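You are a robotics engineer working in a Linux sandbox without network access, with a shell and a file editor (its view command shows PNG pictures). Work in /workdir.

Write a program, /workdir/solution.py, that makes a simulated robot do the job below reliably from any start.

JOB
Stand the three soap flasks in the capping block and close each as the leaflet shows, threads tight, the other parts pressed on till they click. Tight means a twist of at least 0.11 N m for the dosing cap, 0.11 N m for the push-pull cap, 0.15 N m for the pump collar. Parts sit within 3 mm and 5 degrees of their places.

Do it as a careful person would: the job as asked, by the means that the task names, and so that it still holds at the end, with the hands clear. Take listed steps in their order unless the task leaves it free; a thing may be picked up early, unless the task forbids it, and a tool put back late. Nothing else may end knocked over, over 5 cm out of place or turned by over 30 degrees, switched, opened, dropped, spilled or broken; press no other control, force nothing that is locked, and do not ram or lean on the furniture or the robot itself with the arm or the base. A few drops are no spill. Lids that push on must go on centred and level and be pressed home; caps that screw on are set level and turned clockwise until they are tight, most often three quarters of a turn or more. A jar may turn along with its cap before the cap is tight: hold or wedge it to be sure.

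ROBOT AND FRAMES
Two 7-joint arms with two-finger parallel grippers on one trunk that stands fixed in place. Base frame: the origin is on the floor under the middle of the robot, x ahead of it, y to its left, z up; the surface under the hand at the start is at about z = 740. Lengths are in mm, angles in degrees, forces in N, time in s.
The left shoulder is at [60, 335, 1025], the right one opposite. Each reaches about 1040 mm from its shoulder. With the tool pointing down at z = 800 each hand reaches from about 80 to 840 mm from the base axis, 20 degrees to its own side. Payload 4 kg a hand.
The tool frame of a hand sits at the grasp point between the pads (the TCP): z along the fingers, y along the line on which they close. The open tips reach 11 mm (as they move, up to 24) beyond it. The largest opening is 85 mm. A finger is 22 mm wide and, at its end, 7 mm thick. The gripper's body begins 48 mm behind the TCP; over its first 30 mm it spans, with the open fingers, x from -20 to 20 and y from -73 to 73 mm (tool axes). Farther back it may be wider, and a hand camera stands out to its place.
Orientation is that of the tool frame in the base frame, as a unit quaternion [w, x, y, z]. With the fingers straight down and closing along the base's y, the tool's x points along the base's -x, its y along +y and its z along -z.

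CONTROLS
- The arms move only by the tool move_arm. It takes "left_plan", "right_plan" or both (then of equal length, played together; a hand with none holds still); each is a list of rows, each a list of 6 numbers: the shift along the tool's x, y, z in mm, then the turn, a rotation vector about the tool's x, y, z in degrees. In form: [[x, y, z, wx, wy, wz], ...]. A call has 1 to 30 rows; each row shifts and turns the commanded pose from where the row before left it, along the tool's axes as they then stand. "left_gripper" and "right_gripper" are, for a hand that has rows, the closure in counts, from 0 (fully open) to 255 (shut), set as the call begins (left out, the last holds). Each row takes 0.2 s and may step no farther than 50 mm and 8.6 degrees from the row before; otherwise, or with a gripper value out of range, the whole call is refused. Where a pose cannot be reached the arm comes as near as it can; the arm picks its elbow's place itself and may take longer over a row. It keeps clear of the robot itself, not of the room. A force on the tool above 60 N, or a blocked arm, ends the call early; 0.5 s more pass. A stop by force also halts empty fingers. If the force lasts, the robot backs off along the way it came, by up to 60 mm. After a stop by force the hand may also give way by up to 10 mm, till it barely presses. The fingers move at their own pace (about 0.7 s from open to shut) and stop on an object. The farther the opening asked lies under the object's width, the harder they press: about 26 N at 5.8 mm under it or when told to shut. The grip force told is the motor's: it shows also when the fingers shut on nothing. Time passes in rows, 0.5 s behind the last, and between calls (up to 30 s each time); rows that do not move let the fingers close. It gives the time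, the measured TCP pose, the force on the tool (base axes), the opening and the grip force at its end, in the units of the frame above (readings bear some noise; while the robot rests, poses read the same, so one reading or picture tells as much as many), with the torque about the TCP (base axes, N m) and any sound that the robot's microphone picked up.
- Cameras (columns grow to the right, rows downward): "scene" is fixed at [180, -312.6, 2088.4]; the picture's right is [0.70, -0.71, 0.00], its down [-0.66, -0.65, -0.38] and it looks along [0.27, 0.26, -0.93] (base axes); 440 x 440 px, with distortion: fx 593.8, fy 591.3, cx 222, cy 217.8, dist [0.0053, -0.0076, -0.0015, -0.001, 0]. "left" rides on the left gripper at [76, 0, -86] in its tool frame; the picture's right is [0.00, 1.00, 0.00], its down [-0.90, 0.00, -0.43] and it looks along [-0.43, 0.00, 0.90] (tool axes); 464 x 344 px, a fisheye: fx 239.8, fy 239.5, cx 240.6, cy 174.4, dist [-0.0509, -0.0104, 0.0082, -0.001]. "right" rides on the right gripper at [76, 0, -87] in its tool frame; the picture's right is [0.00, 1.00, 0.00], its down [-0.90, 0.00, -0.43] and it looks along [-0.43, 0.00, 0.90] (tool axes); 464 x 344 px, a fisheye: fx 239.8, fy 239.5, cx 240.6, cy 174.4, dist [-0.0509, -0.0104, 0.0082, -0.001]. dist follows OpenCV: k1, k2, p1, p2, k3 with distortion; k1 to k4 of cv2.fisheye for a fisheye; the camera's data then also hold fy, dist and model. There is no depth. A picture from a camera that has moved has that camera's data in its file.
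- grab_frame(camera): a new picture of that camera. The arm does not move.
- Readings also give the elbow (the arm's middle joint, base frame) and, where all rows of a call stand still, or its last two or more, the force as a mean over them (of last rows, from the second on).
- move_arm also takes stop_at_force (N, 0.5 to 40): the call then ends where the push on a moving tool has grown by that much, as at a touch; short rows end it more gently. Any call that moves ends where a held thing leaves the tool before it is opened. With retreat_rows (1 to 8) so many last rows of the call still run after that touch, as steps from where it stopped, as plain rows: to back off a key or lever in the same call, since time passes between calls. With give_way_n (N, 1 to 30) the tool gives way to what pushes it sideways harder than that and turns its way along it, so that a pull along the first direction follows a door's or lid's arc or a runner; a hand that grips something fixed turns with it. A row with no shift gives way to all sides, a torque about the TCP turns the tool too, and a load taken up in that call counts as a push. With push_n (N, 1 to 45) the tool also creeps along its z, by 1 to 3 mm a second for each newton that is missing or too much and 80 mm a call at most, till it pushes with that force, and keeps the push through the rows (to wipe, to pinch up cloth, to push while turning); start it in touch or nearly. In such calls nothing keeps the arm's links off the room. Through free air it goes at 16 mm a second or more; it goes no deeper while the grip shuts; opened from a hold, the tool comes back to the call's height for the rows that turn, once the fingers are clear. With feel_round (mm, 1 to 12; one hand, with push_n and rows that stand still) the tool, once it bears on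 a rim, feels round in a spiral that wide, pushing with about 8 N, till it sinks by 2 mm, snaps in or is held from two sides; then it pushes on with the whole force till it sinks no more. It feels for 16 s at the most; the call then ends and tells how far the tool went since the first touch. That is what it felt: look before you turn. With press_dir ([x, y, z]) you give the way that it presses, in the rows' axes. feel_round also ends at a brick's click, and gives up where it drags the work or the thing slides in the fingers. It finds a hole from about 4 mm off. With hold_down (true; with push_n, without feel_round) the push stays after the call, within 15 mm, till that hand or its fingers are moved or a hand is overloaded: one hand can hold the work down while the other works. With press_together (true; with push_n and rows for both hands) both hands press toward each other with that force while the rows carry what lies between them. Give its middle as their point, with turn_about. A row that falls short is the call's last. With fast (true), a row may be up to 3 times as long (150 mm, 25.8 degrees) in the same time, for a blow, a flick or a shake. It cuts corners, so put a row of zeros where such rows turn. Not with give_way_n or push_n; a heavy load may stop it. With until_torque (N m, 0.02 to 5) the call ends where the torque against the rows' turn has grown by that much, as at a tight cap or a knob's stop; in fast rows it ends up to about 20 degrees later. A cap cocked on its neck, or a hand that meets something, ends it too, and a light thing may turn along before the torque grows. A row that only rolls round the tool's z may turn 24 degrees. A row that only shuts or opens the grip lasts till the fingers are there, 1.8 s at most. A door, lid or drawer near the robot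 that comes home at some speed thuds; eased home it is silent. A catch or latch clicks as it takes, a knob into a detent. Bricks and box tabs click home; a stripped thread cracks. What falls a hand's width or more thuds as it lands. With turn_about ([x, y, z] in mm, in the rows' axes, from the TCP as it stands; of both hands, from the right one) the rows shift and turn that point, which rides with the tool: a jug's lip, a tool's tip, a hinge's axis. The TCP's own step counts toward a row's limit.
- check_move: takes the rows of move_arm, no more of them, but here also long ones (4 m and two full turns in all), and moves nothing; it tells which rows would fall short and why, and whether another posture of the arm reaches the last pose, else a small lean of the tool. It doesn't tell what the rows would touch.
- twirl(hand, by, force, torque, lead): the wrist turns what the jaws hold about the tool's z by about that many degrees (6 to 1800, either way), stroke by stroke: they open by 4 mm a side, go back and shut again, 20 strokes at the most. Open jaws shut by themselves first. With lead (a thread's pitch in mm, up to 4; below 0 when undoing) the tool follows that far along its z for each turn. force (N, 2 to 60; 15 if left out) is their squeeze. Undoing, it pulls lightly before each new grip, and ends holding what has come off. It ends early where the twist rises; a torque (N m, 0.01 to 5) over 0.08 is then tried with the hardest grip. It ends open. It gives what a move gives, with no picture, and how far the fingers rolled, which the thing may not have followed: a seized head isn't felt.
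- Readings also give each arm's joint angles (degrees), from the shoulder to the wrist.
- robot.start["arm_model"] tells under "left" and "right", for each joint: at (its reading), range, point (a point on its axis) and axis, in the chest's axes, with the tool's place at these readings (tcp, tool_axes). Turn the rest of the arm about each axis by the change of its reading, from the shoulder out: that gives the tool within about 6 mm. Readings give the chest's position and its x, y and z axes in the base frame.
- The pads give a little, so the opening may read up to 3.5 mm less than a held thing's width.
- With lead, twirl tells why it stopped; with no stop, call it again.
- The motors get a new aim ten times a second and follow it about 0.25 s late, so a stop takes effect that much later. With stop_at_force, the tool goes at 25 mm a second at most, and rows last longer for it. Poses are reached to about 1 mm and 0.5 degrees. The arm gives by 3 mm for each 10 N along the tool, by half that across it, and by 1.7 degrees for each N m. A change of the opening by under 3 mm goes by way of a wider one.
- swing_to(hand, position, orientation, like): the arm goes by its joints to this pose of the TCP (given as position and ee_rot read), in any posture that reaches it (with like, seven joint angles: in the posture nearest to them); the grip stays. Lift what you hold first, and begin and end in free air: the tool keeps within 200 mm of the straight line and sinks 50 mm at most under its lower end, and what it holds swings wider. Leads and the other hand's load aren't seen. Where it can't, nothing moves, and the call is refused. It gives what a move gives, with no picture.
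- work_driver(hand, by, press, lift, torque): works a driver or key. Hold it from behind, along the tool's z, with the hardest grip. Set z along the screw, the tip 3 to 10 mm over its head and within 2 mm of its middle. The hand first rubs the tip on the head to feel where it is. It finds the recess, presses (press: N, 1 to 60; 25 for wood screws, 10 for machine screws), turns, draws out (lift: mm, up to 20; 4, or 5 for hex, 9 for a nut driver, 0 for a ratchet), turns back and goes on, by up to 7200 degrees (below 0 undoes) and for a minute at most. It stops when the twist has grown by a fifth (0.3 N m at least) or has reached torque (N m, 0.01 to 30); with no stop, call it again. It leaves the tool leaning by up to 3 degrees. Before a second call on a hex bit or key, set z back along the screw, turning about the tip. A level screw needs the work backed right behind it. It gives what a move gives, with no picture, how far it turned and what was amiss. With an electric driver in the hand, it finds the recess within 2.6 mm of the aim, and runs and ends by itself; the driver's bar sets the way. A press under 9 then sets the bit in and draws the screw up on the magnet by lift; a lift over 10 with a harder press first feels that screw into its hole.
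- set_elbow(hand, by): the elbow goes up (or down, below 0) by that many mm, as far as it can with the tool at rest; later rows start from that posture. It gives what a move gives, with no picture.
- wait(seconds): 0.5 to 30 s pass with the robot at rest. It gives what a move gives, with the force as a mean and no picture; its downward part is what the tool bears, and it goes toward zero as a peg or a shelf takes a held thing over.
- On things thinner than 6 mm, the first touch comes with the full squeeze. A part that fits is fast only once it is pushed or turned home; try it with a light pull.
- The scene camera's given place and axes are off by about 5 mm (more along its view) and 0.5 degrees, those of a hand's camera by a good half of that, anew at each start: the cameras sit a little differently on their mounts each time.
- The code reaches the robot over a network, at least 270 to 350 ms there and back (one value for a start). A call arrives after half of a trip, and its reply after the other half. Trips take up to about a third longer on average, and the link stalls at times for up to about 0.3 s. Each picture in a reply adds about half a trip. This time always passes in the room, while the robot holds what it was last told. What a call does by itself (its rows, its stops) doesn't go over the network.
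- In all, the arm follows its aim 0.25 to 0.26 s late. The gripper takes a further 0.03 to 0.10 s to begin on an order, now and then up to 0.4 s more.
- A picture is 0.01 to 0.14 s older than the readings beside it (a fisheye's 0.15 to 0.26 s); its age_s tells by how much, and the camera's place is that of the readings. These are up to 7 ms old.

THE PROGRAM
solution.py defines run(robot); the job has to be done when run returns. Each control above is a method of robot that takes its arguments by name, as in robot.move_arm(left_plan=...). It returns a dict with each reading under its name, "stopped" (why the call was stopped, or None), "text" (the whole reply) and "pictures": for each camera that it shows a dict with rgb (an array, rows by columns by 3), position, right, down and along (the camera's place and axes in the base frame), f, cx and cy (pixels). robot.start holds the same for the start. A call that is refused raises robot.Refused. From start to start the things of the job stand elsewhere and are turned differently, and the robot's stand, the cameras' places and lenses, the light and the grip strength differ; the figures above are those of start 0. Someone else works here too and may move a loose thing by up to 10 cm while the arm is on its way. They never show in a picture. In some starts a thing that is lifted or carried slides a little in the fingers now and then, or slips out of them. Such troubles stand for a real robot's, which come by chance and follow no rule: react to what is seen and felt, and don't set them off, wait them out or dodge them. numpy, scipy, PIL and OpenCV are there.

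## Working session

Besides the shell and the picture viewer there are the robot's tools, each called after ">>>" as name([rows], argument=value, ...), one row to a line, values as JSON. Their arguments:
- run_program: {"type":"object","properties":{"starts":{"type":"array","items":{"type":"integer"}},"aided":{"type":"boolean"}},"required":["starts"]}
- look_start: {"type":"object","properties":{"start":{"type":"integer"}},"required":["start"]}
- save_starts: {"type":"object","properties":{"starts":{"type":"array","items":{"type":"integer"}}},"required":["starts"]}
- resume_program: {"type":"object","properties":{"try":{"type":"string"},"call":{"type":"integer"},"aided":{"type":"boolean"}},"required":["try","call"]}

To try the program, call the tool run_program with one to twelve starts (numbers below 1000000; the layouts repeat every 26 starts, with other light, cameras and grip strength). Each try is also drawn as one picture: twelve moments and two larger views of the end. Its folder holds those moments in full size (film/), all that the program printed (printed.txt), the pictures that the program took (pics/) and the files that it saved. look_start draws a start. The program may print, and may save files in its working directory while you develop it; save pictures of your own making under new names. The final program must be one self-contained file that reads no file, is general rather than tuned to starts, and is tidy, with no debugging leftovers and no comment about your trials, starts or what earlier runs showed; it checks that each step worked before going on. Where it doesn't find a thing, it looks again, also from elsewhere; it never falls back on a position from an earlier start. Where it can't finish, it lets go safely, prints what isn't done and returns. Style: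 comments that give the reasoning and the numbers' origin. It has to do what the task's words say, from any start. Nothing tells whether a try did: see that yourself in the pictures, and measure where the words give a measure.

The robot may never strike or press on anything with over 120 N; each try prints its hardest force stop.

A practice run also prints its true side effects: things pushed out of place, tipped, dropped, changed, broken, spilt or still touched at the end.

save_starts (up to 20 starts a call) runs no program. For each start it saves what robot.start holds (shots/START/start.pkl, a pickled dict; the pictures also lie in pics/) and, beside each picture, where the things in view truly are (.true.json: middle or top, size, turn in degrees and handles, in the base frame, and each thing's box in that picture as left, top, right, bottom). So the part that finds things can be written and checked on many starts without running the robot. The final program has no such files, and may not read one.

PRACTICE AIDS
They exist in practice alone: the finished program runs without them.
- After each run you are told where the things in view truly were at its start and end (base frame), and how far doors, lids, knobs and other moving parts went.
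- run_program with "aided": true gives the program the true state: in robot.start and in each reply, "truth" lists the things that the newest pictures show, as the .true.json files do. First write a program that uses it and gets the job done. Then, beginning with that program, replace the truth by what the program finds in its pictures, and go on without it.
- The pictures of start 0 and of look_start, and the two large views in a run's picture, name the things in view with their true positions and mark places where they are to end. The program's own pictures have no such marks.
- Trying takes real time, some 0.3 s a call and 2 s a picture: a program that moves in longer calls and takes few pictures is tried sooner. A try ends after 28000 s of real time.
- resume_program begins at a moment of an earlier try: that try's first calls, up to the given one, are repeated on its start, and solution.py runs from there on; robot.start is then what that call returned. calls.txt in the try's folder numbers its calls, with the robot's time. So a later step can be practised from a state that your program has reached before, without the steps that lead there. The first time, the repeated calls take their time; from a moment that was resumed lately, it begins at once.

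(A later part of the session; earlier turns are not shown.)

```bash
cd /workdir; cat src/g_job.py
```

```text
# ---------------------------------------------------------------- the job

PRESSED = ('insert', 'nozzle', 'dust cover', 'pump head')
TIGHT = {'dosing cap': 0.11, 'push-pull cap': 0.11, 'collar': 0.15}  # from the task
LEAD = 4.0  # pitch of the threads
PLAY = 5.5  # a flask turns along by this much, to the walls of its pocket; turning back as far centres it again
# Sideways offsets to try in turn where a thing meets a rim; a part goes on from about 2 mm off.
PROBES = [np.zeros(3)] + [yawed(a) @ [r, 0, 0] for r, first in ((1.6, 0), (3.0, 45)) for a in range(first, 360, 90)]
# Poses as (TCP, yaw, lean) from which the cameras see the whole bench from all sides, above the leaflet's top.
SURVEY = {'left': [((560, 250, 1050), 0, -15), ((640, 200, 1060), 90, 0), ((620, 280, 1070), 180, 0), ((630, 290, 1060), 270, 0)],
          'right': [((570, -290, 1050), 0, -12), ((660, -230, 1060), 270, 0), ((620, -130, 1070), 180, 0), ((630, -130, 1060), 90, 0)]}
ELSEWHERE = ((0, 0), (-110, 70), (10, -110))  # shifts of those poses, ahead and outward, for a further look
PARK = {'left': (400, 450, 1070), 'right': (400, -350, 1070)}


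class Job:
    def __init__(self, robot):
        self.arms = [Arm(robot, 'left'), Arm(robot, 'right')]
        self.scene = Scene()
        self.planner = Planner(self.scene, self.arms)
        self.done = []  # names of the steps that are finished and checked
        self.handled = None  # name of the thing that a hand last reached for
        self.heading_for = None  # the arm that last set out for a posture, and that posture
        self.unsure = []  # names of the things that need a closer look
        self.missed = {}  # name -> the place where a hand last did not see the thing
        self.turned = 0.0  # how far the cap that is being screwed on has been turned

    # ---- moving

    def reach(self, arm, p, R):
        posture = self.planner.posture(arm, p, R)
        if posture is None:
            raise Trouble('a place is out of reach')
        return posture

    def park_posture(self, arm):
        postures = (arm.posture_for(np.array(PARK[arm.name], float), tool(yaw)) for yaw in range(0, 360, 15))
        return min(filter(None, postures), key=lambda posture: abs(posture.q[6] - arm.q[6]))

    def park(self, arm):
        if not arm.parked:
            for via in self.planner.route(arm, self.park_posture(arm)):
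                arm.swing(via)
            arm.parked = True

    def travel(self, arm, posture):
        self.park(self.arms[arm is self.arms[0]])
        self.heading_for = arm, posture
        for via in self.planner.route(arm, posture):
            arm.swing(via)

    # ---- looking

    def overview(self, ahead, outward):
        """Pictures of the whole bench by both hands."""
        views = []
        for arm in self.arms:
            postures = [arm.posture_for(np.add(p, [ahead, outward * arm.side, 0.0]), tool(yaw, lean))
                        for p, yaw, lean in SURVEY[arm.name]]
            arm.set_opening(85)
            own = []
            for posture in sorted(filter(None, postures), key=lambda posture: -posture.q[6] * np.sign(arm.q[6])):
                arm.swing(posture)
                own.append(arm.look())
            arm.swing(self.park_posture(arm))
            arm.parked = True
            if not self.scene.things:
                balance(arm.camera, own)
            views += own
        return views

    def survey(self):
        """Find everything, from more places if anything is missing."""
        for arm in self.arms:
            arm.rise(max(1050 - arm.p[2], 1))
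        views = []
        for shift in ELSEWHERE:
            views += self.overview(*shift)
            self.scene.survey(views)
            missing = [thing.name for thing in self.scene.others('leaflet', *ON_BOARD) if thing.match < FOUND]
            if not missing:
                break
        else:
            raise Trouble(f'nowhere to be seen: {", ".join(missing)}')
        self.unsure = [name for name in ORDER if self.scene.doubtful(self.scene[name])]

    def search(self):
        """Look over the bench again after something was not as expected."""
        for arm in self.arms:
            self.park(arm)
        views = []
        for shift in ELSEWHERE:
            views += self.overview(*shift)
            moved = self.scene.refresh(views, self.handled)
            for name in moved:
                thing = self.scene[name]
                # A cup that has been dropped may stand on its head, which only a close look tells.
                if thing.match > 0.15 and (name in CUPS or self.scene.doubtful(thing)) and not self.scene.on_seat(name):
                    self.examine(name)
            missing = [name for name in moved if self.scene[name].match < FOUND]
            if not missing:
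                return
        raise Trouble(f'nowhere to be seen: {", ".join(missing)}')

    def close_ups(self, thing, directions):
        views = []
        for direction in directions:
            arm, posture = self.planner.viewpoint(thing.middle, direction, 180 + thing.shape.height)
            arm.set_opening(85)
            self.travel(arm, posture)
            views.append(arm.look())
        return views

    def examine(self, name):
        """Look at a thing from above and from three sides; if it lies, two of them are its ends."""
        thing = self.scene[name]
        first = heading(thing.R[:, 2]) if 45 < thing.tilt < 135 else 90
        sides = sorted((first, first + 180, first + 90 * np.sign(wrap(first))), key=lambda angle: angle % 360)
        self.scene.refine(name, self.close_ups(thing, [yawed(angle) @ [1, 0, 0.8] for angle in sides] + [UP]))

    # ---- picking and placing

    def sight(self, plan):
        """Bring the hand over the thing and look. Returns its pose, turned about its axis as the plan has it."""
        arm, pick, name = plan.arm, plan.pick, plan.held.name
        self.handled = name
        arm.set_opening(pick.opening)
        self.travel(arm, pick.above)
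        view = arm.look()
        was, now = self.scene[name], self.scene.track(name, [view])
        for thing in self.scene.vanished(view) + [was] * (now is None):
            # A thing that a search has found again where it was missed merely does not show from here.
            if np.linalg.norm(thing.middle - self.missed.get(thing.name, 0)) > 4:
                self.missed[thing.name] = thing.middle
                raise Trouble(f'the {thing.name} is not where it was')
        now = now or was
        # One view is less exact than a survey, but more exact than the place where a hand let go.
        trust = 0.8 if name in self.scene.set_down else 0.3
        return pick.thing.nudged(trust * np.r_[now.middle - was.middle, turn_vector(now.R @ was.R.T)])

    def take_hold(self, arm, held, width, thing):
        """From above, go down round the thing and grip it."""
        p, R = hand_for(held, thing)
        clear = headroom(held, thing)
        arm.swing(self.reach(arm, p + UP * (clear - 15), R))
        if arm.slide(p, step=4, stop_at_force=5):
            arm.rise(clear)
            raise Trouble(f'the fingers met something on the way down to the {thing.name}')
        self.grip(arm, held, width)

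    def pick(self, plan):
        thing = self.sight(plan)
        self.take_hold(plan.arm, plan.held, plan.width, thing)
        plan.arm.rise(max(headroom(plan.held, thing), LIFTS.get(thing.name, 0)))

    def grip(self, arm, held, width):
        off = (arm.aim[0] - arm.p) @ arm.R * [1, 0, 1]  # the pads centre it between them, but not along them
        arm.set_opening(0)
        if abs(arm.opening - width) > 3.5:  # the pads give by that much at most, says the task
            reading = arm.opening
            arm.release(max(width, reading) + 8)
            arm.rise(60)
            raise Trouble(f'the fingers closed to {reading:.0f} mm, which is not the {held.name}')
        arm.held = held.moved(held.p + off)

    def let_go(self, arm, opening):
        held, thing = arm.held, arm.load()
        self.scene[thing.name] = thing
        arm.release(opening)
        if thing.name == 'pump head':  # its disc may overhang the fingers
            arm.slide(arm.aim[0] - 20 * arm.R[:, 2])
        arm.rise(headroom(held, thing))

    def set_down(self, arm, place):
        """Put the held thing on the bench, or the pump into its holder, by touch."""
        thing = place.thing
        height = 30 + (LIFTS.get(thing.name, 0) if thing.tilt < 30 else 0)
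        p, R = hand_for(arm.held, thing)
        self.travel(arm, self.reach(arm, p + UP * height, R))
        arm.bear_down(height + 12, 4)
        self.let_go(arm, place.opening)
        self.scene[thing.name] = thing
        self.scene.set_down.add(thing.name)

    def put_down(self, arm):
        """Set what the hand holds on a free place, as it is gripped."""
        load, planner = arm.load(), self.planner
        for goals in (planner.stand_goals(load), planner.lie_goals(load)):
            place = planner.choose(arm, arm.held, max(arm.opening, GRIPS[load.name][0]), goals, arm.q[6], 30)
            if place:
                return self.set_down(arm, place)
        raise Trouble(f'there is no place to set the {load.name} down')

    def put_aside(self, name):
        """Take the thing to a free place, standing if that can be done. Tells False if it cannot be gripped."""
        plan, tilt = self.planner.aside(self.scene[name]), self.scene[name].tilt
        if plan:
            self.pick(plan)
            self.set_down(plan.arm, plan.place)
            if tilt > 4:  # it was turned in the air, so it may have toppled
                self.examine(name)
        return bool(plan)

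    def fingertips_on(self, thing, off_middle=np.zeros(3)):
        """Touch the thing's top with the shut fingers. Returns the arm and the height of its TCP over that top."""
        plan = self.planner.touch(thing, off_middle)
        arm, touch = plan.arm, plan.pick.posture
        arm.set_opening(0)
        self.travel(arm, plan.pick.above)
        arm.swing(self.reach(arm, touch.p + UP * 14, touch.R))
        if not arm.bear_down(22, 3):
            arm.rise(35)
            raise Trouble(f'the fingertips do not feel the {thing.name}')
        return arm, touch.p[2] - plan.pick.thing.top

    def drag(self, name):
        """Draw a thing that cannot be gripped to where it has more room."""
        thing = self.scene[name]
        shift, self.handled = self.planner.way_out(thing), name
        arm, _ = self.fingertips_on(thing, unit(shift) * 0.3 * thing.shape.girth)
        arm.slide(arm.aim[0] + shift, step=1.5, push_n=5, press_dir=(-UP @ arm.aim[1]).tolist())
        arm.aim = arm.p, arm.R
        arm.rise(45)
        self.scene[name] = thing.moved(thing.p + shift)
        self.examine(name)

    def make_room(self, name):
        """Change something so that the thing, or its seat, can be got at."""
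        thing, seat = self.scene[name], self.scene.seat(name)
        # A thing that stands free already gains nothing by being moved, so then its seat is what is hemmed in.
        free = thing.tilt < 4 and any(np.linalg.norm(p - thing.p) < 15 for _, p in self.planner.free_spots(thing))
        if not free and self.put_aside(name):
            return
        spot = (seat if free else thing).middle
        for other in sorted(self.scene.loose(), key=lambda other: other.distance(spot)):
            if other.name != name and other.distance(spot) < (120 if other.name in FLASKS else 50) and self.put_aside(other.name):
                return
        self.drag(name)

    def fetch(self, name):
        """Get the thing into a hand, in a grasp that suits its seat; it is set down and gripped anew as needed."""
        for _ in range(8):
            plan = self.planner.to_seat(self.scene[name])
            if plan:
                self.pick(plan)
                return plan
            self.make_room(name)
        raise Trouble(f'the {name} could not be gripped as it has to be')

    def clear_block(self):
        """Parts that the flasks would hem in, once they stand in the block, are moved away while there is room."""
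        for _ in range(10):
            name = self.planner.hemmed_in()
            if name is None:
                return
            self.make_room(name)

    def set_on(self, arm, seat):
        """Lower the held thing on to its seat by touch, trying a little to each side where it meets a rim."""
        name, entry = seat.name, self.scene.entry(seat.name)
        miss, rest = (entry, 0) if name in FLASKS else np.subtract(SEATS[name][1:3], SEATS[name][3])
        p, R = hand_for(arm.held, seat)
        self.travel(arm, self.reach(arm, p + UP * (entry + 30), R))
        # A flask can slide far before the fingers lose it; its bottom then arrives that much earlier.
        hover, inside = (entry + 25, entry - 5) if name in FLASKS else (entry + SAG, (miss + rest) / 2)

        def height():
            return arm.p[2] - p[2]

        for probe in PROBES:
            arm.swing(self.reach(arm, p + probe + UP * hover, R))
            if name in PRESSED:
                # The fingers hold about 15 N; the arm gives by 5 mm under that.
                arm.bear_down(hover + 12, 14)
                if 'snap' in arm.heard or height() < miss - 5.5:
                    return
            else:
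                # At each stop the hand gives way sideways, so going on from there follows a lead-in.
                for _ in range(5):
                    before = height()
                    arm.bear_down(before - rest + 8, 6 if name in FLASKS else 4)
                    if height() < rest + 3 or height() > before - 1:
                        break
                if height() < inside:
                    return
            arm.rise(hover - height())
        raise Trouble(f'the {name} would not go on')

    def press_home(self, name):
        """Press a part that sits on its seat with the fingertips, which can push harder than they can hold."""
        home = self.scene.seat(name).top
        arm, over = self.fingertips_on(self.scene[name])
        clicked = False
        for force in (22, 36):
            if not clicked:
                arm.bear_down(25, force)
                clicked = 'snap' in arm.heard
        proud = arm.p[2] - over - home
        arm.rise(35)
        # A part that has not clicked stands 3 mm proud or more.
        if not clicked and abs(proud) > 2:
            raise Trouble(f'the {name} does not click')
        return arm

    # ---- turning

    def twist(self, arm, angle, step, still=0, **options):
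        """Turn the held thing clockwise about its axis, following a thread down; returns the angle turned."""
        axis, (p, R), before = arm.load().p, arm.aim, arm.R
        angles = np.linspace(0, angle, int(np.ceil(abs(angle) / step)) + 1)[1:]
        poses = [(axis + yawed(-a) @ (p - axis) - UP * LEAD * a / 360, yawed(-a) @ R) for a in angles]
        arm.follow(poses + poses[-1:] * still, **options)
        return angle / 2 + float(wrap(heading(before[:, 1]) - heading(arm.R[:, 1]) - angle / 2))

    def resistance(self, arm):
        """The torque that the held thing puts up against a clockwise turn about its axis."""
        return arm.torque[2] + np.cross(arm.p - arm.load().p, arm.force)[2] / 1000

    def tighten(self, arm, name):
        """Turn on in small steps with the torque read at rest. Tells whether it rose well over the limit."""
        torques = [0, 0]
        for _ in range(10):
            self.turned += self.twist(arm, 2, 1, still=2)
            torques.append(self.resistance(arm))
            if torques[-1] > 2 * TIGHT[name] or min(torques[-3:]) > 1.25 * TIGHT[name]:
                return True
        return False

    def undo(self, arm, angle):
        """Turn a cap that has gone on crooked back by the last stroke, and take it off if a light pull will do."""
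        self.turned += self.twist(arm, -angle - 15, 8)
        if self.turned < 0 and not arm.slide(arm.aim[0] + UP * 20, step=1, stop_at_force=3):
            self.scene.mounted.remove(arm.held.name)

    def regrip(self, last, cap, arm, held, start):
        """Grip the cap at the start of a stroke. `last` is the arm that has just let go of it, if any."""
        width, p_start = GRIPS[cap.name][0], cap.p - start.R @ held.p
        if arm is last and abs(arm.R[2, 2] - start.R[2, 2]) < 0.01:
            back = (heading(start.R[:, 1]) - heading(arm.R[:, 1]) + 20) % 360 - 20
            (p, R), angles = arm.aim, np.linspace(0, back, int(abs(back) / 8) + 2)[1:]
            arm.follow([(cap.p + yawed(a) @ (p - cap.p), yawed(a) @ R) for a in angles])
            arm.swing(self.reach(arm, p_start, start.R))
            self.grip(arm, held, width)
        else:
            if last:
                last.rise(headroom(held, cap))
            arm.set_opening(width + 12)
            self.travel(arm, self.reach(arm, p_start + UP * headroom(held, cap), start.R))
            self.take_hold(arm, held, width, cap.moved(R=start.R @ held.R))

    def screw(self, arm, name):
        """Screw the cap down, stroke by stroke. `arm` is the one that holds it on its thread, if any."""
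        width, home = GRIPS[name][0], self.scene.seat(name).p[2]
        rest = home + SEATS[name][2] - SEATS[name][3]
        rows = min(self.planner.arcs(arm, arm.held, width, arm.load())[1][0] - 3, 24) if arm else 0
        strokes = None
        while self.turned < 1000:
            if rows > 0:
                before = self.turned
                self.turned += self.twist(arm, 8 * rows, 8, until_torque=0.15)
                if arm.stopped and self.tighten(arm, name):
                    self.twist(arm, -PLAY, 2, still=1)
                    if self.turned < 270:  # the task's three quarters of a turn
                        self.undo(arm, self.turned - before)
                        raise Trouble(f'the {name} binds before it is down')
                    return self.let_go(arm, width + 12)
            cap = arm.load() if arm else self.scene[name]
            cap = self.scene[name] = Thing(name, np.r_[cap.p[:2], max(rest - LEAD * self.turned / 360, home)])
            if arm:
                arm.release(width + 12)
            strokes = strokes or self.planner.strokes(cap)
            self.regrip(arm, cap, *strokes[:3])
            arm, rows = strokes[0], strokes[3]
        raise Trouble(f'the {name} does not get tight')

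    def aim_spout(self, arm):
        """Turn the pump head, which is free on its stem, till its spout points as the leaflet shows."""
        name = 'pump head'
        for _ in range(4):
            head = self.confirm(arm, name)
            error = float(wrap(heading(head.R[:, 0]) - heading(self.scene.seat(name).R[:, 0])))
            if abs(error) < 2.5:  # half of what the task allows
                return
            head = self.scene[name] = self.scene[name].moved(R=head.R)
            angle, play = np.clip(error, -60, 60), PLAY * np.sign(error)
            plan = self.planner.transfer(head, [(0, head.nudged(np.r_[0, 0, 0, 0, 0, -angle - play]))], 0)
            if plan is None:
                break
            arm = plan.arm
            arm.set_opening(plan.pick.opening)
            self.travel(arm, plan.pick.above)
            self.take_hold(arm, plan.held, plan.width, head)
            self.twist(arm, angle + play, 3)
            self.twist(arm, -play, 2, still=1)
            self.let_go(arm, plan.pick.opening)
        raise Trouble('the spout does not point the right way')

    # ---- the steps

    def confirm(self, arm, name):
        """The thing as it is seen on its seat, from where the hand is or else from above and from the front."""
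        for close in (False, True) if arm else (True,):
            thing = self.scene[name]
            views = self.close_ups(thing, [UP, yawed(180) @ [1, 0, 1]]) if close else [arm.look()]
            self.scene[name] = self.scene.aimed(views, thing)
            seen = self.scene.track(name, views)
            if seen:
                return seen
        self.scene.mounted.remove(name)
        raise Trouble(f'the {name} is not seen on its seat')

    def mount(self, name):
        """One step of the leaflet. After a mishap it goes on from whatever state the thing is in."""
        arm, clicked, scene = None, False, self.scene
        if name not in scene.mounted:
            self.turned = 0.0
            if not scene.on_seat(name):
                if name in FLASKS:
                    self.clear_block()
                plan = self.fetch(name)
                arm = plan.arm
                self.set_on(arm, plan.place.thing)
                clicked = 'snap' in arm.heard
            scene.mounted.append(name)
        if name in TIGHT:
            self.screw(arm, name)
        elif arm:
            self.let_go(arm, plan.place.opening)
        if name in PRESSED and not clicked:
            arm = self.press_home(name)
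        scene[name] = scene[name].moved(np.r_[scene[name].p[:2], scene.seat(name).p[2]])
        if name == 'pump head':
            self.aim_spout(arm)
        elif name not in TIGHT:  # for a cap, the torque and the number of turns are the proof
            self.confirm(arm, name)

    def free_hands(self):
        """Take the hands up out of whatever they are at, and empty them."""
        for arm in self.arms:
            if arm.held and arm.held.name in self.scene.mounted:
                self.let_go(arm, arm.opening + 12)
            elif arm.held:
                arm.rise(max(self.scene.top_under(arm.load()) - arm.load().bottom, 0) + SAG + 5)
                self.put_down(arm)
            elif not arm.parked and arm.p[2] < 950:  # higher than that it is clear of the closed flasks
                arm.rise(30)

    def recover(self, name):
        if self.heading_for:
            arm, posture = self.heading_for
            arm.shunned.append(posture.q)
        self.free_hands()
        if name in self.scene.mounted:
            self.confirm(None, name)
        self.search()

    def do(self):
        self.survey()
        for name in ORDER:
            for attempt in range(8):
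                try:
                    if attempt:
                        self.recover(name)
                    while self.unsure:
                        self.examine(self.unsure.pop())
                    self.mount(name)
                    self.done.append(name)
                    break
                except Trouble as trouble:
                    print(f'{name}: {trouble}')
            else:
                return

    def withdraw(self):
        """Leave nothing in the fingers and take the hands clear."""
        try:
            self.free_hands()
        except Trouble:
            for arm in self.arms:
                if arm.held:  # lower it on to whatever is under it
                    arm.bear_down(arm.load().bottom - TABLE + 10, 4)
                    self.let_go(arm, arm.opening + 12)
        if self.scene.things:  # before that, the hands are still up where they look from
            for arm in self.arms:
                self.park(arm)


def run(robot):
    job = Job(robot)
    for stage in (job.do, job.withdraw):
        try:
            stage()
        except (Trouble, robot.Refused) as trouble:
            print(trouble)
    undone = [name for name in ORDER if name not in job.done]
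    print(f'Not done: {", ".join(undone)}.' if undone else 'The three flasks stand in the block and are closed.')
```

```bash
cd /workdir; cat src/d_scene.py
```

```text
# ---------------------------------------------------------------- finding the things

SIDE_WALL, BACK_WALL = 600, 480  # from the block, which is bolted to the bench, to the walls on both sides and behind it
TURNING, LEANING = (15, 15, 0, 0, 0, 30), (5, 5, 0, 12, 12, 20)  # spreads for fit
# How a thing rests on its side, as (tilt, turn about its axis); this follows from its profile.
LYING = {'insert': ((109, 0), (73, 0)), 'push-pull cap': ((90, 0), (119, 0)), 'pump': ((83, 0),),
         'pump head': ((73, 73), (73, -73)), **dict.fromkeys(FLASKS, ((90, 90),)), **dict.fromkeys(CUPS, ((90, 0),))}
# A thing matches its outline by 0.5 to 0.9, in deep shade by 0.3; a place without it by less than that.
SEEN, FOUND = 0.35, 0.25


def best_of(things):
    return max(things, key=lambda thing: thing.match)


def nearest(views, thing, count=6):
    """The closest of the views that have the thing in sight."""
    seeing = [view for view in views if view.sample(view.clear, thing.middle)[1]]
    return sorted(seeing, key=lambda view: np.linalg.norm(view.given_p - thing.middle))[:count]


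class Scene:
    """What is known of the bench: every thing's last seen pose."""

    def __init__(self):
        self.things = {}
        self.pockets = {}  # flask name -> offset of its pocket along the block
        self.mounted = []  # names of the things that are on their seats
        self.set_down = set()  # names of the things that are known only from where the hand let them go

    def __getitem__(self, name):
        return self.things[name]

    def __setitem__(self, name, thing):
        self.things[name] = thing

    def others(self, *names):
        return [thing for name, thing in self.things.items() if name not in names]

    def screens(self, thing):
        """Things near enough to hide a part of this one. The board only ever lies under it."""
        return [other for other in self.others(thing.name, 'board') if other.distance(thing.middle) < 150]

    def floor(self, xy):
        """Height of what a small thing would stand on at this place."""
        heights = np.arange(TABLE + 40, TABLE, -0.5)
        column = np.c_[np.tile(xy[:2], (len(heights), 1)), heights]
        solid = np.min([self[name].distance(column) for name in ('block', 'board')], 0) <= 0
        return heights[solid].max() if solid.any() else TABLE

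    def floors(self, spot, radius):
        """The heights of all that lies within the radius round the spot."""
        return sorted({self.floor(spot + yawed(a) @ [r, 0, 0]) for r, a in [(0, 0), *product([radius], range(0, 360, 45))]})

    def top_under(self, thing):
        """Height of the highest thing that this one is in or over."""
        column = np.linspace(np.r_[thing.middle[:2], TABLE], thing.middle, 30)
        return max([TABLE] + [other.top for other in self.others(thing.name, 'leaflet')
                              if other.distance(column).min() < thing.shape.radius])

    def wall_distance(self, X):
        x, y, _ = self['block'].p
        return np.minimum(SIDE_WALL - np.abs(X[..., 1] - y), BACK_WALL - (X[..., 0] - x))

    def copy(self, *without):
        scene = Scene()
        scene.things = {thing.name: thing for thing in self.others(*without)}
        scene.pockets, scene.mounted = self.pockets, list(self.mounted)
        return scene

    def loose(self):
        return [self[name] for name in FLASKS + PARTS if name in self.things and name not in self.mounted]

    def seat(self, name):
        """The pose in which the thing is to end."""
        block = self['block']
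        if name in FLASKS:
            return Thing(name, block.at([0, self.pockets[name], POCKET_FLOOR]), block.R @ yawed(90))
        flask, _, _, home = SEATS[name]
        return Thing(name, self[flask].p + UP * home, block.R @ yawed(180))

    @property
    def next(self):
        return next((name for name in ORDER if name not in self.mounted), None)

    def on_seat(self, name):
        """Whether the thing is on its seat, if perhaps not yet pressed or screwed down."""
        off = self[name].p - self.seat(name).p
        return name == self.next and self[name].tilt < 4 and np.hypot(*off[:2]) < 4 and -3 < off[2] < 13

    def entry(self, name):
        """How far over its seat the thing has to be to clear all that is under it."""
        seat = self.seat(name)
        under = [self[other] for other in self.stack(seat)[1:]] + [self['block']]
        return max(thing.p[2] + thing.shape.height for thing in under) - seat.p[2]

    def stack(self, thing):
        """Names of the thing and of all that is mounted on the same axis."""
        return [thing.name] + [name for name in self.mounted if np.linalg.norm((self[name].p - thing.p)[:2]) < 20]

    def gap(self, X, radius, skip=()):
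        """The least distance between these spheres and the room or the things, but for those to skip."""
        # Heights are known well and fingers have to come close to the bench, so those gaps count fourfold.
        under = X[:, 2] - radius
        gaps = [4 * (under.min() - TABLE), np.min(self.wall_distance(X) - radius) - 8]
        for thing in self.others(*skip):
            x, y, z = thing.middle
            size = thing.shape.radius + thing.shape.height / 2 + 35
            near = np.flatnonzero(under < z + (size if thing.R[2, 2] < 0.99 else thing.shape.height / 2 + 35))
            near = near[np.hypot(X[near, 0] - x, X[near, 1] - y) < size + radius[near]]
            if len(near):
                gap = np.min(thing.distance(X[near]) - radius[near])
                gaps.append(4 * gap if thing.name == 'board' else gap - 10 * (thing.name == 'leaflet'))
        return min(gaps)

    def aimed(self, views, thing):
        """A pump head that stands, turned to where the views show its spout. Any other thing comes back as it is.

        The spout adds too little to the outline, so it is sought as a white line between darker flanks.
        """
        if thing.name != 'pump head' or 45 < thing.tilt < 135:
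            return thing
        yaws = np.arange(-180, 180, 3)
        lines = np.array([[[r, y, 19.5] for r in range(17, 31, 2)] for y in (0, -6.5, 6.5)])
        X = thing.at([lines @ yawed(yaw).T for yaw in yaws])
        total, count = 0.0, 0.3
        for view in views:
            like, ok = view.sample(view.likeness('white'), X)
            ok = np.all(ok & ~view.sample(view.covered_by(self['leaflet']), X)[0], 1)
            total, count = total + np.mean((like[:, 0] - like[:, 1:].max(1)) * ok, 1), count + ok.mean(1)
        ridge = sum(np.roll(total / count, shift) for shift in (-1, 0, 1)) / 3
        # A spout scores about 0.7, the stem or a pale neighbour 0.25 at most.
        return thing.moved(R=thing.R @ yawed(yaws[np.argmax(ridge)])) if ridge.max() > SEEN else thing

    def track(self, name, views):
        """The thing as these views show it near its last pose, or None if it is not there."""
        was = self[name]
        now = fit(self.aimed(views, was), views, TURNING, self.screens(was), (3, 1.5, 0))
        near = np.linalg.norm(now.middle - was.middle) < 7 and np.linalg.norm(turn_vector(now.R @ was.R.T)) < 20
        return now if now.match > SEEN and near else None

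    def vanished(self, view):
        """The loose things whose places lie near and in plain sight, yet show nothing of them."""
        outlines = [(thing, Outline(view, thing, 2, self.others(thing.name, 'board'))) for thing in self.loose()
                    if np.linalg.norm(thing.middle - view.given_p) < 450]
        return [thing for thing, outline in outlines if outline.usable and outline.share > 0.7 and outline.match(thing) < 0.05]

    def find_slab(self, views, name, votes):
        half_x, half_y, _ = SHAPES[name].bounds[1]
        _, xy, yaw = max((peaks(slab_score(votes, half_x, half_y, yaw), 1, 0)[0] + (yaw,) for yaw in range(-90, 90, 6)),
                         key=lambda found: found[0])
        return fit(Thing(name, [*xy, TABLE], yawed(yaw)), views, TURNING, softness=(4, 2))

    def find_block(self, views):
        """The block, turned so that its labels face along its own -x, and the label of each pocket."""
        block = self.find_slab(views, 'block', vote(views, 'block', TABLE + 20))
        readings = []
        for side in (block, block.moved(R=block.R @ yawed(180))):
            facing = [view for view in views if (view.pose()[0] - side.p) @ side.R[:, 0] < -80]
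            score = np.zeros((3, 3))
            for view in facing:
                for i, name in enumerate(FLASKS):
                    for j in range(3):
                        patch = side.at([[-34, (j - 1) * PITCH + y, z] for y in (-15, -5, 5, 15) for z in (14, 18, 22)])
                        like, ok = view.sample(view.likeness(SHAPES[name].colour), patch)
                        score[i, j] += np.mean(like * ok)
            order = max(permutations(range(3)), key=lambda order: score[range(3), order].sum())
            readings.append((score[range(3), order].sum(), side, order))
        strength, side, order = max(readings, key=lambda reading: reading[0])
        side.match = block.match if strength > 1 else 0.0
        self.pockets = {name: (j - 1) * PITCH for name, j in zip(FLASKS, order)}
        return side

    def find_board(self, views):
        """The board is nearly square; the black tube and ring on it tell how it is turned."""
        votes = vote(views, 'wood', TABLE + 8) * (self['block'].distance(bench_plane(TABLE + 8)) > 20)
        board = self.find_slab(views, 'board', votes.astype(np.float32))

        def blackness(guess):
            tube = guess.at(np.array(ON_BOARD['tube']) + np.outer([10, 30, 50, 70], UP))
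            return sum(np.sum(np.multiply(*view.sample(view.likeness('black'), tube))) for view in views)

        board = max((board.moved(R=board.R @ yawed(a)) for a in (0, 90, 180, 270)), key=blackness)
        return fit(board, views, TURNING, softness=(2, 0))

    def find_leaflet(self, views):
        """A bright sheet that rises from the bench, with bare bench before its foot."""
        votes = vote(views, 'paper', TABLE + 10)
        _, xy, yaw = max((peaks(slab_score(votes, 30, 210, yaw, shift=40, behind=False), 1, 0)[0] + (yaw,)
                          for yaw in range(-24, 25, 4)), key=lambda found: found[0])
        return fit(Thing('leaflet', [*xy, TABLE], yawed(yaw)), views, TURNING, softness=(6, 3))

    def spots(self, views, name):
        """The places where the views agree best on a patch of the thing's colour and size."""
        shape = SHAPES[name]
        z, size = TABLE + 5 + 0.6 * min(shape.height, 40), 2.5 if name in FLASKS else 1
        votes, plane = vote(views, shape.colour, z, self['leaflet']), bench_plane(z)
        score = cv2.GaussianBlur(votes, (0, 0), 1.3 * size) - cv2.GaussianBlur(votes, (0, 0), 6 * size)
        for other in self.others(name, 'board'):
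            # The black ring and tube look like the collar and the block's labels like the flasks: a wide berth for those.
            alike = other.shape.colour == shape.colour or (other.name == 'block' and name in FLASKS)
            score[other.distance(plane - UP * 10 * (other.name == 'ring')) < (10 if alike else 4)] = -1
        found = peaks(score, 3, 25 * size)
        return [np.r_[xy, z] for strength, xy in found if strength >= 0.4 * found[0][0]] or [np.r_[found[0][1], z]]

    def best_fit(self, views, name, spot, attitudes):
        """The best fit that starts from one of the attitudes, resting on anything that lies under the spot."""
        guesses = [Thing(name, 2 * spot - Thing(name, spot, R).heart, R).resting(floor)
                   for floor in self.floors(spot, SHAPES[name].girth) for R in attitudes]
        views, screens = nearest(views, guesses[0]), self.screens(guesses[0])
        # Fitting is slow, so distant views, which cannot tell much anyway, get only the most promising guesses.
        if len(guesses) > 3 and np.linalg.norm(views[0].given_p - spot) > 260:
            guesses = sorted((judged(guess, views[:3], screens, 3) for guess in guesses), key=lambda guess: guess.match)[-3:]
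        rough = best_of([fit(guess, views, TURNING, screens, (3, 1.5)) for guess in guesses])
        return fit(self.aimed(views, rough), views, TURNING, screens, (1.5, 0))

    def standing(self, views, name, spot):
        thing = self.best_fit(views, name, spot, [self['block'].R])  # square to the block, so that a grasp can be too
        if name in FLASKS:
            thing = self.best_fit(views, name, thing.heart, [yawed(yaw) for yaw in range(0, 180, 30)])
        return thing

    def fallen(self, views, name, spot):
        """The best fit on its side or on its head. A cup's outline does not tell its ends apart."""
        yaws = range(0, 180 if name in CUPS else 360, 30)
        attitudes = [yawed(yaw) @ turn([0, tilt, 0]) @ yawed(roll) for yaw in yaws for tilt, roll in LYING[name]]
        fits = [self.best_fit(views, name, spot, attitudes)]
        if name in ('insert', 'dust cover', 'pump head'):  # these look different on their heads
            fits.append(self.best_fit(views, name, spot, [DOWN]))
        return best_of(fits)

    def settle(self, views, name, spots):
        """The thing's pose at the best of these spots. Standing is likelier, so lying has to fit clearly better."""
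        if name == 'pump':
            return best_of([self.fallen(views, name, spot) for spot in spots])
        upright, spot = max(((self.standing(views, name, spot), spot) for spot in spots), key=lambda pair: pair[0].match)
        fallen = self.fallen(views, name, upright.heart if name in PARTS else spots[0])
        self.debug = upright, fallen
        return fallen if fallen.match > upright.match + 0.06 else upright

    def find(self, views, name):
        """The thing's likeliest pose anywhere on the bench."""
        if name == 'pump':
            holder = Thing(name, self['tube'].p + 3 * UP)
            if judged(holder, nearest(views, holder), self.screens(holder), 2).match > 0.15:
                holder.match = 1.0  # its place is known from the board, so a faint sight of it is enough
                return holder
        return self.settle(views, name, self.spots(views, name))

    def survey(self, views):
        self['block'] = self.find_block(views)
        self['leaflet'] = self.find_leaflet(views)
        self.set_board(self.find_board(views))
        for name in FLASKS + PARTS:
            self[name] = best_of([self.standing(views, name, spot) for spot in self.spots(views, name)])
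        marks = [thing for thing in self.others('leaflet', *ON_BOARD) if thing.match > 0.2]
        calibrate(marks, views, (2.5, 1.5, 0), self.others())
        self.set_board(self['board'])
        for name in ORDER:
            self[name] = self.find(views, name)
        marks = [thing for thing in self.others('leaflet', 'pump', *ON_BOARD) if thing.tilt < 1]
        calibrate(marks, views, (0, 0), self.others())
        self.set_board(self['board'])

    def refresh(self, views, suspect):
        """Check every loose thing and find those anew that are gone, and the suspect. Returns their names."""
        names = [name for name in ORDER if name not in self.mounted]
        gone = [name for name in names if name == suspect or not self.track(name, nearest(views, self[name]))]
        for name in gone:
            del self.things[name]
        for name in gone:
            self[name] = self.find(views, name)
        if self.next in gone:  # it may have fallen on to its seat
            seat = self.seat(self.next)
            seat = fit(self.aimed(views, seat), nearest(views, seat), (0, 0, 4, 0, 0, 30), self.screens(seat))
            if seat.match > max(self[self.next].match, SEEN):
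                self[self.next] = seat
        self.set_down -= set(names)
        return gone

    def may_lean(self, thing):
        """Whether it is at a neighbour, or at a step that is low enough to prop it up."""
        reach = thing.shape.girth + 1
        return (np.any(np.diff(self.floors(thing.middle, reach)) < 2 * reach)
                or any(other.distance(thing.middle) < reach for other in self.others(thing.name, 'board', 'block')))

    def doubtful(self, thing):
        """Whether distant views are not enough to tell how the thing rests."""
        return thing.tilt > 1 or (thing.name != 'pump' and (thing.match < 0.5 or self.may_lean(thing)))

    def refine(self, name, views):
        """Tell from close views how the thing rests."""
        thing = self.settle(views, name, [self[name].heart])
        if self.may_lean(thing):
            floor = self.floors(thing.middle, thing.shape.girth + 1)[0]
            leaning = fit(thing, views, LEANING, self.screens(thing), (3, 1.5, 0), floor)
            self.debug += leaning,
            if leaning.match > thing.match + 0.03 and angle_between(leaning.R[:, 2], thing.R[:, 2]) > 6:
                thing = leaning
        self[name] = self.right_way_round(views, thing) if name in CUPS else thing

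    def right_way_round(self, views, cup):
        """The cup with its axis running from its open end to its closed one."""
        inner, outer, limit = CUPS[cup.name]
        hollow = 0.0  # evidence that the end taken for the closed one is the open one
        for view in views:
            facing = unit(view.given_p - cup.middle) @ cup.R[:, 2]
            face = cup.at(rings(*[(cup.shape.height * (facing > 0), r) for r in np.linspace(inner, outer, 8)]))
            rgb, ok = view.sample(view.rgb / view.camera.cast + 8, face)  # the 8 keeps dark grain from counting
            lines = np.linspace(face[-24:], view.given_p, 40)[1:]
            if abs(facing) > 0.4 and ok.all() and all(other.distance(lines).min() > 0 for other in self.screens(cup)):
                low, high = np.percentile(np.log([rgb.max(1), rgb.min(1) / rgb.max(1)]), [10, 90], axis=1)
                hollow += np.sign(facing) * np.log(np.sum(high - low) / limit + 0.01)
        self.ends = round(hollow, 1)
        flipped = cup.nudged(np.r_[0, 0, 0, 180 * cup.R[:, 0]])
        flipped.match = cup.match
        return flipped if hollow > 0 else cup

    def set_board(self, board):
        self['board'] = board
        for name, place in ON_BOARD.items():
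            self[name] = Thing(name, board.at(place))
```

```bash
cd /workdir; cat src/c_vision.py
```

```text
# ---------------------------------------------------------------- pictures

def tip_reach(opening):
    """How far the fingertips stand beyond the TCP; the linkage draws them back as it opens."""
    return float(np.interp(opening, [18, 32, 45, 58, 72, 85], [24, 23.3, 22, 19.7, 16.2, 11]))


def finger_boxes(opening):
    """Pad, backing and knuckle of both fingers, as (low, high) corners in the tool frame."""
    w, tip = opening / 2, tip_reach(opening)
    right = [((-11, w, tip - 38), (11, w + 7.5, tip)),
             ((-11, w, tip - 40), (11, w + 13, tip - 7)),
             ((-15, w, tip - 58), (15, w + 30, tip - 38))]
    return right + [((a[0], -b[1], a[2]), (b[0], -a[1], b[2])) for a, b in right]


# Hue, its tolerance and the saturation at the rim of each plastic, once the bench is balanced to grey.
COLOURS = {'blue': (216, 16, 0.14), 'green': (125, 13, 0.13), 'pink': (334, 19, 0.12),
           'orange': (21, 7, 0.50), 'red': (357, 9, 0.40), 'yellow': (47, 8, 0.48),
           'navy': (220, 18, 0.30), 'mint': (146, 11, 0.20), 'wood': (32, 9, 0.25)}


class Camera:
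    """A hand's camera: its lens, its colour cast and the correction of its mounting."""

    def __init__(self, picture):
        self.focal = np.array([picture['f'], picture['fy']])
        self.centre = np.array([picture['cx'], picture['cy']])
        self.dist = np.array(picture['dist'], float)
        self.cast = np.ones(3)
        self.mount = np.zeros(6)  # shift and turn in the camera's own axes
        rows, columns = picture['rgb'].shape[:2]
        uv = (np.dstack(np.meshgrid(np.arange(columns), np.arange(rows))) - self.centre) / self.focal
        radius = np.linalg.norm(uv, axis=2)
        angles = np.linspace(0, 1.5, 300)
        off_axis = np.interp(radius, self.bent(angles), angles)
        self.rays = np.dstack([unit(uv) * np.sin(off_axis)[..., None], np.cos(off_axis)])
        self.lit = radius < 1.0  # the fisheye's corners are black

    def bent(self, angle):
        return angle * np.polyval(np.r_[self.dist[::-1], 1], angle ** 2)

    def pixels(self, local):
        angle = np.minimum(np.arctan2(np.hypot(local[..., 0], local[..., 1]), local[..., 2]), 1.4)
        return self.centre + self.focal * unit(local[..., :2]) * self.bent(angle)[..., None]


class View:
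    """One picture of a hand's camera, with the pose and the opening that the hand had."""

    def __init__(self, camera, picture, hand_p, hand_R, opening):
        self.camera, self.rgb = camera, picture['rgb'].astype(np.float32)
        self.given_p = np.array(picture['position'], float)
        self.given_R = np.c_[picture['right'], picture['down'], picture['along']]
        self.hand_p, self.hand_R, self.opening = hand_p, hand_R, opening
        self.maps = {}
        self.clear = camera.lit & ~self.gripper_mask()

    def pose(self, mount=None):
        mount = self.camera.mount if mount is None else mount
        return self.given_p + self.given_R @ mount[:3], self.given_R @ turn(mount[3:])

    def pixels(self, X):
        p, R = self.pose()
        return self.camera.pixels((X - p) @ R)

    def gripper_mask(self):
        # 1.5 mm of margin for the mounting error; the linkage runs from the knuckles to the palm.
        boxes = [corners(np.subtract(a, 1.5), np.add(b, 1.5)) for a, b in finger_boxes(self.opening)]
        w, z = self.opening / 2, tip_reach(self.opening) - 42
        for side in (1, -1):
            knuckle, root = corners((-21, w - 8, z - 10), (21, w + 32, z)), corners((-21, 0, -85), (21, 76, -62))
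            boxes.append(np.vstack([knuckle, root]) * [1, side, 1])
        boxes.append(corners((-38, -40, -105), (38, 40, -68)))
        mask = np.zeros(self.rgb.shape[:2], np.uint8)
        for box in boxes:
            # Midpoints too, since the fisheye bends straight edges.
            points = ((box[:, None] + box[None]) / 2).reshape(-1, 3) @ self.hand_R.T + self.hand_p
            cv2.fillConvexPoly(mask, cv2.convexHull(self.pixels(points).round().astype(np.int32)), 1)
        return mask > 0

    def covered_by(self, leaflet):
        """The pixels that show the leaflet, whose drawings have the parts' own colours."""
        if 'leaflet' not in self.maps:
            eye, R = self.pose()
            eye, rays = (eye - leaflet.p) @ leaflet.R, self.camera.rays @ (R.T @ leaflet.R)
            reach = -(eye @ SHEET) / np.minimum(rays @ SHEET, -1e-6)
            hit = eye + rays * reach[..., None]
            self.maps['leaflet'] = (np.abs(hit[..., 1]) < 212) & (hit[..., 2] > 0) & (hit[..., 2] < 268)
        return self.maps['leaflet']

    def sample(self, image, X):
        """The image's values where the points X appear, and whether they are in plain sight."""
        u, v = np.moveaxis(self.pixels(X).round().astype(int), -1, 0)
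        rows, columns = self.clear.shape
        inside = (u >= 0) & (u < columns) & (v >= 0) & (v < rows)
        u, v = np.clip(u, 0, columns - 1), np.clip(v, 0, rows - 1)
        return image[v, u], inside & self.clear[v, u]

    def likeness(self, colour):
        """For each pixel, from 0 to 1: how much it looks like that colour."""
        if 'hsv' not in self.maps:
            self.maps['hsv'] = cv2.split(cv2.cvtColor(self.rgb / self.camera.cast.astype(np.float32), cv2.COLOR_RGB2HSV))
        if colour not in self.maps:
            hue, saturation, value = self.maps['hsv']
            if colour in COLOURS:
                middle, tolerance, rim = COLOURS[colour]
                like = ramp(180 - np.abs(np.abs(hue - middle) - 180), 1.3 * tolerance, 0.7 * tolerance)
                like *= ramp(saturation, rim - 0.1, rim + 0.1) * ramp(value, 15, 30)
            elif colour == 'block':
                like = ramp(saturation, 0.15, 0.35)
            elif colour == 'bore':
                like = ramp(value / (cv2.morphologyEx(value, cv2.MORPH_CLOSE, np.ones((31, 31))) + 1), 0.7, 0.4)
            elif colour == 'paper':
                level, ok = self.sample(value, bench_plane(TABLE)[10:-30:3, 35:-30:3])
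                # Sunlit bench and walls are bright too, but only the leaflet has thin dark lines all over.
                paper = cv2.morphologyEx(value, cv2.MORPH_CLOSE, np.ones((7, 7))) + 1
                like = ramp(paper / np.median(level[ok]), 1.0, 1.25) * ramp(saturation, 0.35, 0.25)
                lines = cv2.blur(ramp(1 - value / paper, 0.1, 0.2) * like * self.clear, (41, 41))
                like *= ramp(lines, 0.01, 0.03)
            elif colour == 'black':
                # Black and white are told against their surroundings, as the arm's shadow halves the brightness.
                ratio = value / self.surroundings(value)
                like = ramp(ratio, 0.75, 0.45) * ramp(saturation * ratio, 0.3, 0.2)
            else:
                white = value * (1 - saturation)
                level = np.minimum(self.surroundings(value), 1.2 * self.surroundings(white))
                like = ramp(white / level, 1.1, 1.35) * ramp(saturation, 0.25, 0.12)
            self.maps[colour] = like.astype(np.float32)
        return self.maps[colour]

    def surroundings(self, value):
        small = np.where(self.clear, value, np.median(value[self.clear]))[::4, ::4]
        small = cv2.medianBlur(np.clip(small, 1, 255).astype(np.uint8), 21)
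        return cv2.resize(small, value.shape[::-1]).astype(np.float32)


BENCH_X, BENCH_Y, CELL = np.arange(280, 1080, 4.0), np.arange(-600, 680, 4.0), 4.0


def bench_plane(z):
    return np.stack(np.broadcast_arrays(BENCH_X[:, None], BENCH_Y[None], z), -1).astype(float)


def balance(camera, views):
    """The bench is grey and fills most of the survey, so its median colour is the camera's cast."""
    seen = [view.sample(view.rgb, bench_plane(TABLE)[10:-30:3, 35:-30:3]) for view in views]
    colours = np.vstack([rgb[ok] for rgb, ok in seen]) + 1
    camera.cast = np.median(colours / colours.mean(1, keepdims=True), 0)


def vote(views, colour, z, leaflet=None):
    """Map of the bench at height z: the share of the views that show the colour there."""
    plane = bench_plane(z)
    total, count = 0.0, 0.5
    for view in views:
        like, ok = view.sample(view.likeness(colour), plane)
        if leaflet is not None:
            ok &= ~view.sample(view.covered_by(leaflet), plane)[0]
        total, count = total + like * ok, count + ok
    return (total / count).astype(np.float32)


def peaks(score, count, apart):
    score, found = score.copy(), []
    for _ in range(count):
        i, j = np.unravel_index(np.argmax(score), score.shape)
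        found.append((float(score[i, j]), np.array([BENCH_X[i], BENCH_Y[j]])))
        cv2.circle(score, (int(j), int(i)), int(apart / CELL), -9, -1)
    return found


def slab_score(votes, half_x, half_y, yaw, shift=0.0, behind=True, border=16):
    """Mean vote within a turned rectangle less the mean vote in a border round it."""
    n = int((np.hypot(half_x + abs(shift), half_y) + border) / CELL) + 1
    grid = np.stack(np.broadcast_arrays(*np.ogrid[-n:n + 1, -n:n + 1], 0), -1) * CELL @ yawed(yaw)
    outside = np.maximum(np.abs(grid[..., 0] - shift) - half_x, np.abs(grid[..., 1]) - half_y)
    inner, outer = outside <= 0, (outside > 0) & (outside <= border)
    if not behind:
        outer &= grid[..., 0] < shift + half_x
    return cv2.filter2D(votes, -1, inner / inner.sum() - outer / outer.sum(), borderType=cv2.BORDER_CONSTANT)


class Outline:
    """The pixels of one view that lie near a thing's outline, in mm on a plane through the thing."""

    def __init__(self, view, thing, softness, others=()):
        camera = view.camera
        self.view, (self.eye, R) = view, view.pose()
        colour, self.pieces = thing.appearance(thing.middle - self.eye)
        points = thing.at(np.vstack(self.pieces))
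        sight = points.mean(0) - self.eye
        self.range, along = np.linalg.norm(sight), unit(sight)
        across = unit(np.cross(R[:, 1], along))
        self.axes = np.c_[across, np.cross(along, across), along]
        self.pixel = self.range / camera.focal[0]
        self.soft = max(softness, 0.7 * self.pixel)
        self.usable = False
        if np.min(unit(points - self.eye) @ along) < 0.3 or along @ R[:, 2] < 0.45:
            return
        uv = view.pixels(np.vstack([points, (points + points[::-1]) / 2]))
        margin = 5 * self.soft / self.pixel + 0.1 * np.ptp(uv, axis=0).max()
        low, high = np.maximum(uv.min(0) - margin, 0).astype(int), np.maximum(uv.max(0) + margin, 0).astype(int)
        stride = int(1 + np.sqrt(np.prod(high - low) / 8000))
        window = np.s_[low[1]:high[1]:stride, low[0]:high[0]:stride]
        clear = view.clear[window]
        rays, like = camera.rays[window][clear] @ R.T, view.likeness(colour)[window][clear]
        self.xy = self.flat(rays)
        distance = self.distance(thing)
        band = np.flatnonzero(np.abs(distance) < 4 * self.soft)
        if len(band) > 500:
            band = band[np.linspace(0, len(band) - 1, 500).astype(int)]
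        steps, extent = np.arange(self.range - 4, 40, -5.0)[:70], np.abs(self.xy[band]).max(initial=0) * 1.4
        for other in others:
            near = steps[other.distance(self.eye + along * steps[:, None]) < extent]
            if len(near) and len(band):
                band = band[other.distance(self.eye + rays[band] * near[:, None, None]).min(0) > 1.5]
        self.xy, self.like, distance = self.xy[band], like[band], distance[band]
        if len(band) < 25:
            return
        # Only an outline that is seen on at least half of its round tells where the thing is.
        sectors = (np.arctan2(self.xy[:, 1], self.xy[:, 0]) * 6 / np.pi // 1)[distance > 0]
        self.share = len(set(sectors)) / 12
        self.usable = self.share >= 0.5 and np.sum(distance < 0) > 8

    def flat(self, directions):
        local = directions @ self.axes
        return local[:, :2] * (self.range / np.maximum(local[:, 2:], 1e-3))

    def distance(self, thing):
        """Signed distance of the pixels from the thing's silhouette."""
        nearest = np.inf
        for piece in self.pieces:
            points = self.flat(thing.at(piece) - self.eye)
            hull = points[cv2.convexHull(points.astype(np.float32), returnPoints=False)[:, 0]]
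            normals = unit(np.roll(hull, -1, 0) - hull)[:, ::-1] * [1, -1]
            nearest = np.minimum(nearest, (normals @ self.xy.T - np.sum(normals * hull, 1)[:, None]).max(0))
        return nearest

    def residual(self, thing, grown=0.0):
        cover = 0.5 - 0.5 * np.tanh((self.distance(thing) - grown * self.pixel) / (2 * self.soft))
        # This weight makes one view worth about a third of a pixel, on the scale of the priors.
        return (cover - self.like) * np.sqrt(500 * self.share / len(cover))

    def match(self, thing):
        """The colour's share just inside the outline less its share just outside."""
        distance = self.distance(thing)
        inside, outside = distance < -0.5 * self.soft, distance > 0.5 * self.soft
        return self.like[inside].mean() - self.like[outside].mean() if inside.any() and outside.any() else 0.0


def fit(thing, views, spread, others=(), softness=(2.0, 0.0), floor=None):
    """Move the thing till its outline agrees with the views.

    spread: how far it may plausibly shift along and turn about the base's axes; 0 holds it fast.
    floor: the height that it has to rest on.
    """
    spread = np.array(spread, float)
    free = np.flatnonzero(spread)

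    def placed(x):
        change = np.zeros(6)
        change[free] = x[:-1]
        return thing.nudged(change) if floor is None else thing.nudged(change).resting(floor)

    # The last unknown is how much blur and the colour threshold swell the outline, in pixels.
    x, scale, outlines = np.zeros(len(free) + 1), np.r_[spread[free], 0.3], []
    for soft in softness:
        outlines = [o for o in (Outline(view, placed(x), soft, others) for view in views) if o.usable]
        if not outlines:
            return thing.moved()

        def residual(x):
            guess = placed(x)
            return np.concatenate([o.residual(guess, x[-1]) for o in outlines] + [x / scale])

        for _ in range(8):
            r = residual(x)
            J = np.stack([(residual(x + step) - r) / 0.1 for step in 0.1 * np.eye(len(x))], 1)
            step = -np.linalg.solve(J.T @ J, J.T @ r)
            x = x + step * min(1, 8 / (np.abs(step).max() + 1e-9))
            if np.abs(step).max() < 0.05 + 0.1 * soft:
                break
    return judged(placed(x), views, others)


def judged(thing, views, others=(), soft=1.2):
    """The thing with its match filled in. The shapes are true to about a millimetre, hence the softness."""
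    outlines = [o for o in (Outline(view, thing, soft, others) for view in views) if o.usable]
    thing.match = float(sum(o.match(thing) * o.share for o in outlines) / (sum(o.share for o in outlines) + 0.1))
    return thing


def calibrate(things, views, softness, others=(), spread=(10, 10, 0, 0, 0, 10)):
    """Correct the cameras' mountings, and the things' places with them, till all views agree."""
    cameras = list({id(view.camera): view.camera for view in views}.values())
    size = 6 * (len(cameras) + len(things))
    # The mountings are off by about 3 mm and 0.3 degrees, says the task.
    scale = np.r_[np.tile([3, 3, 3, 0.4, 0.4, 0.4], len(cameras)), np.tile(np.maximum(spread, 1e-3), len(things))]
    for soft in softness:
        H, g = np.diag(scale ** -2.0), np.zeros(size)
        g[:6 * len(cameras)] = np.concatenate([camera.mount for camera in cameras])
        g /= scale ** 2
        for i, thing in enumerate(things):
            screens = [other for other in others if other is not thing and other.name != 'board'
                       and other.distance(thing.middle) < 150]
            for view in views:
                outline = Outline(view, thing, soft, screens)
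                if not outline.usable:
                    continue
                r = outline.residual(thing)
                J = np.stack([outline.residual(thing.nudged(step)) - r for step in 0.1 * np.eye(6)], 1) / 0.1
                swell = (outline.residual(thing, 0.1) - r) / 0.1
                swell /= np.sqrt(swell @ swell + 1)
                J, r = J - np.outer(swell, swell @ J), r - swell * (swell @ r)
                # A camera that shifts or turns sees what it would see if the thing moved the other way.
                eye, R = view.pose()
                link, j, k = np.zeros((6, size)), 6 * cameras.index(view.camera), 6 * (len(cameras) + i)
                link[:3, j:j + 3] = link[3:, j + 3:j + 6] = -R
                link[:3, j + 3:j + 6] = np.radians(np.cross(thing.middle - eye, R.T).T)
                link[:, k:k + 6] = np.eye(6)
                weight = (0.02 + max(outline.match(thing), 0)) ** 2
                H += weight * link.T @ (J.T @ J) @ link
                g += weight * link.T @ (J.T @ r)
        step = -np.linalg.solve(H, g).reshape(-1, 6)
        for camera, change in zip(cameras, step):
            camera.mount = camera.mount + change
        for thing, change in zip(things, step[len(cameras):]):
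            better = thing.nudged(change)
            thing.p, thing.R = better.p, better.R
```

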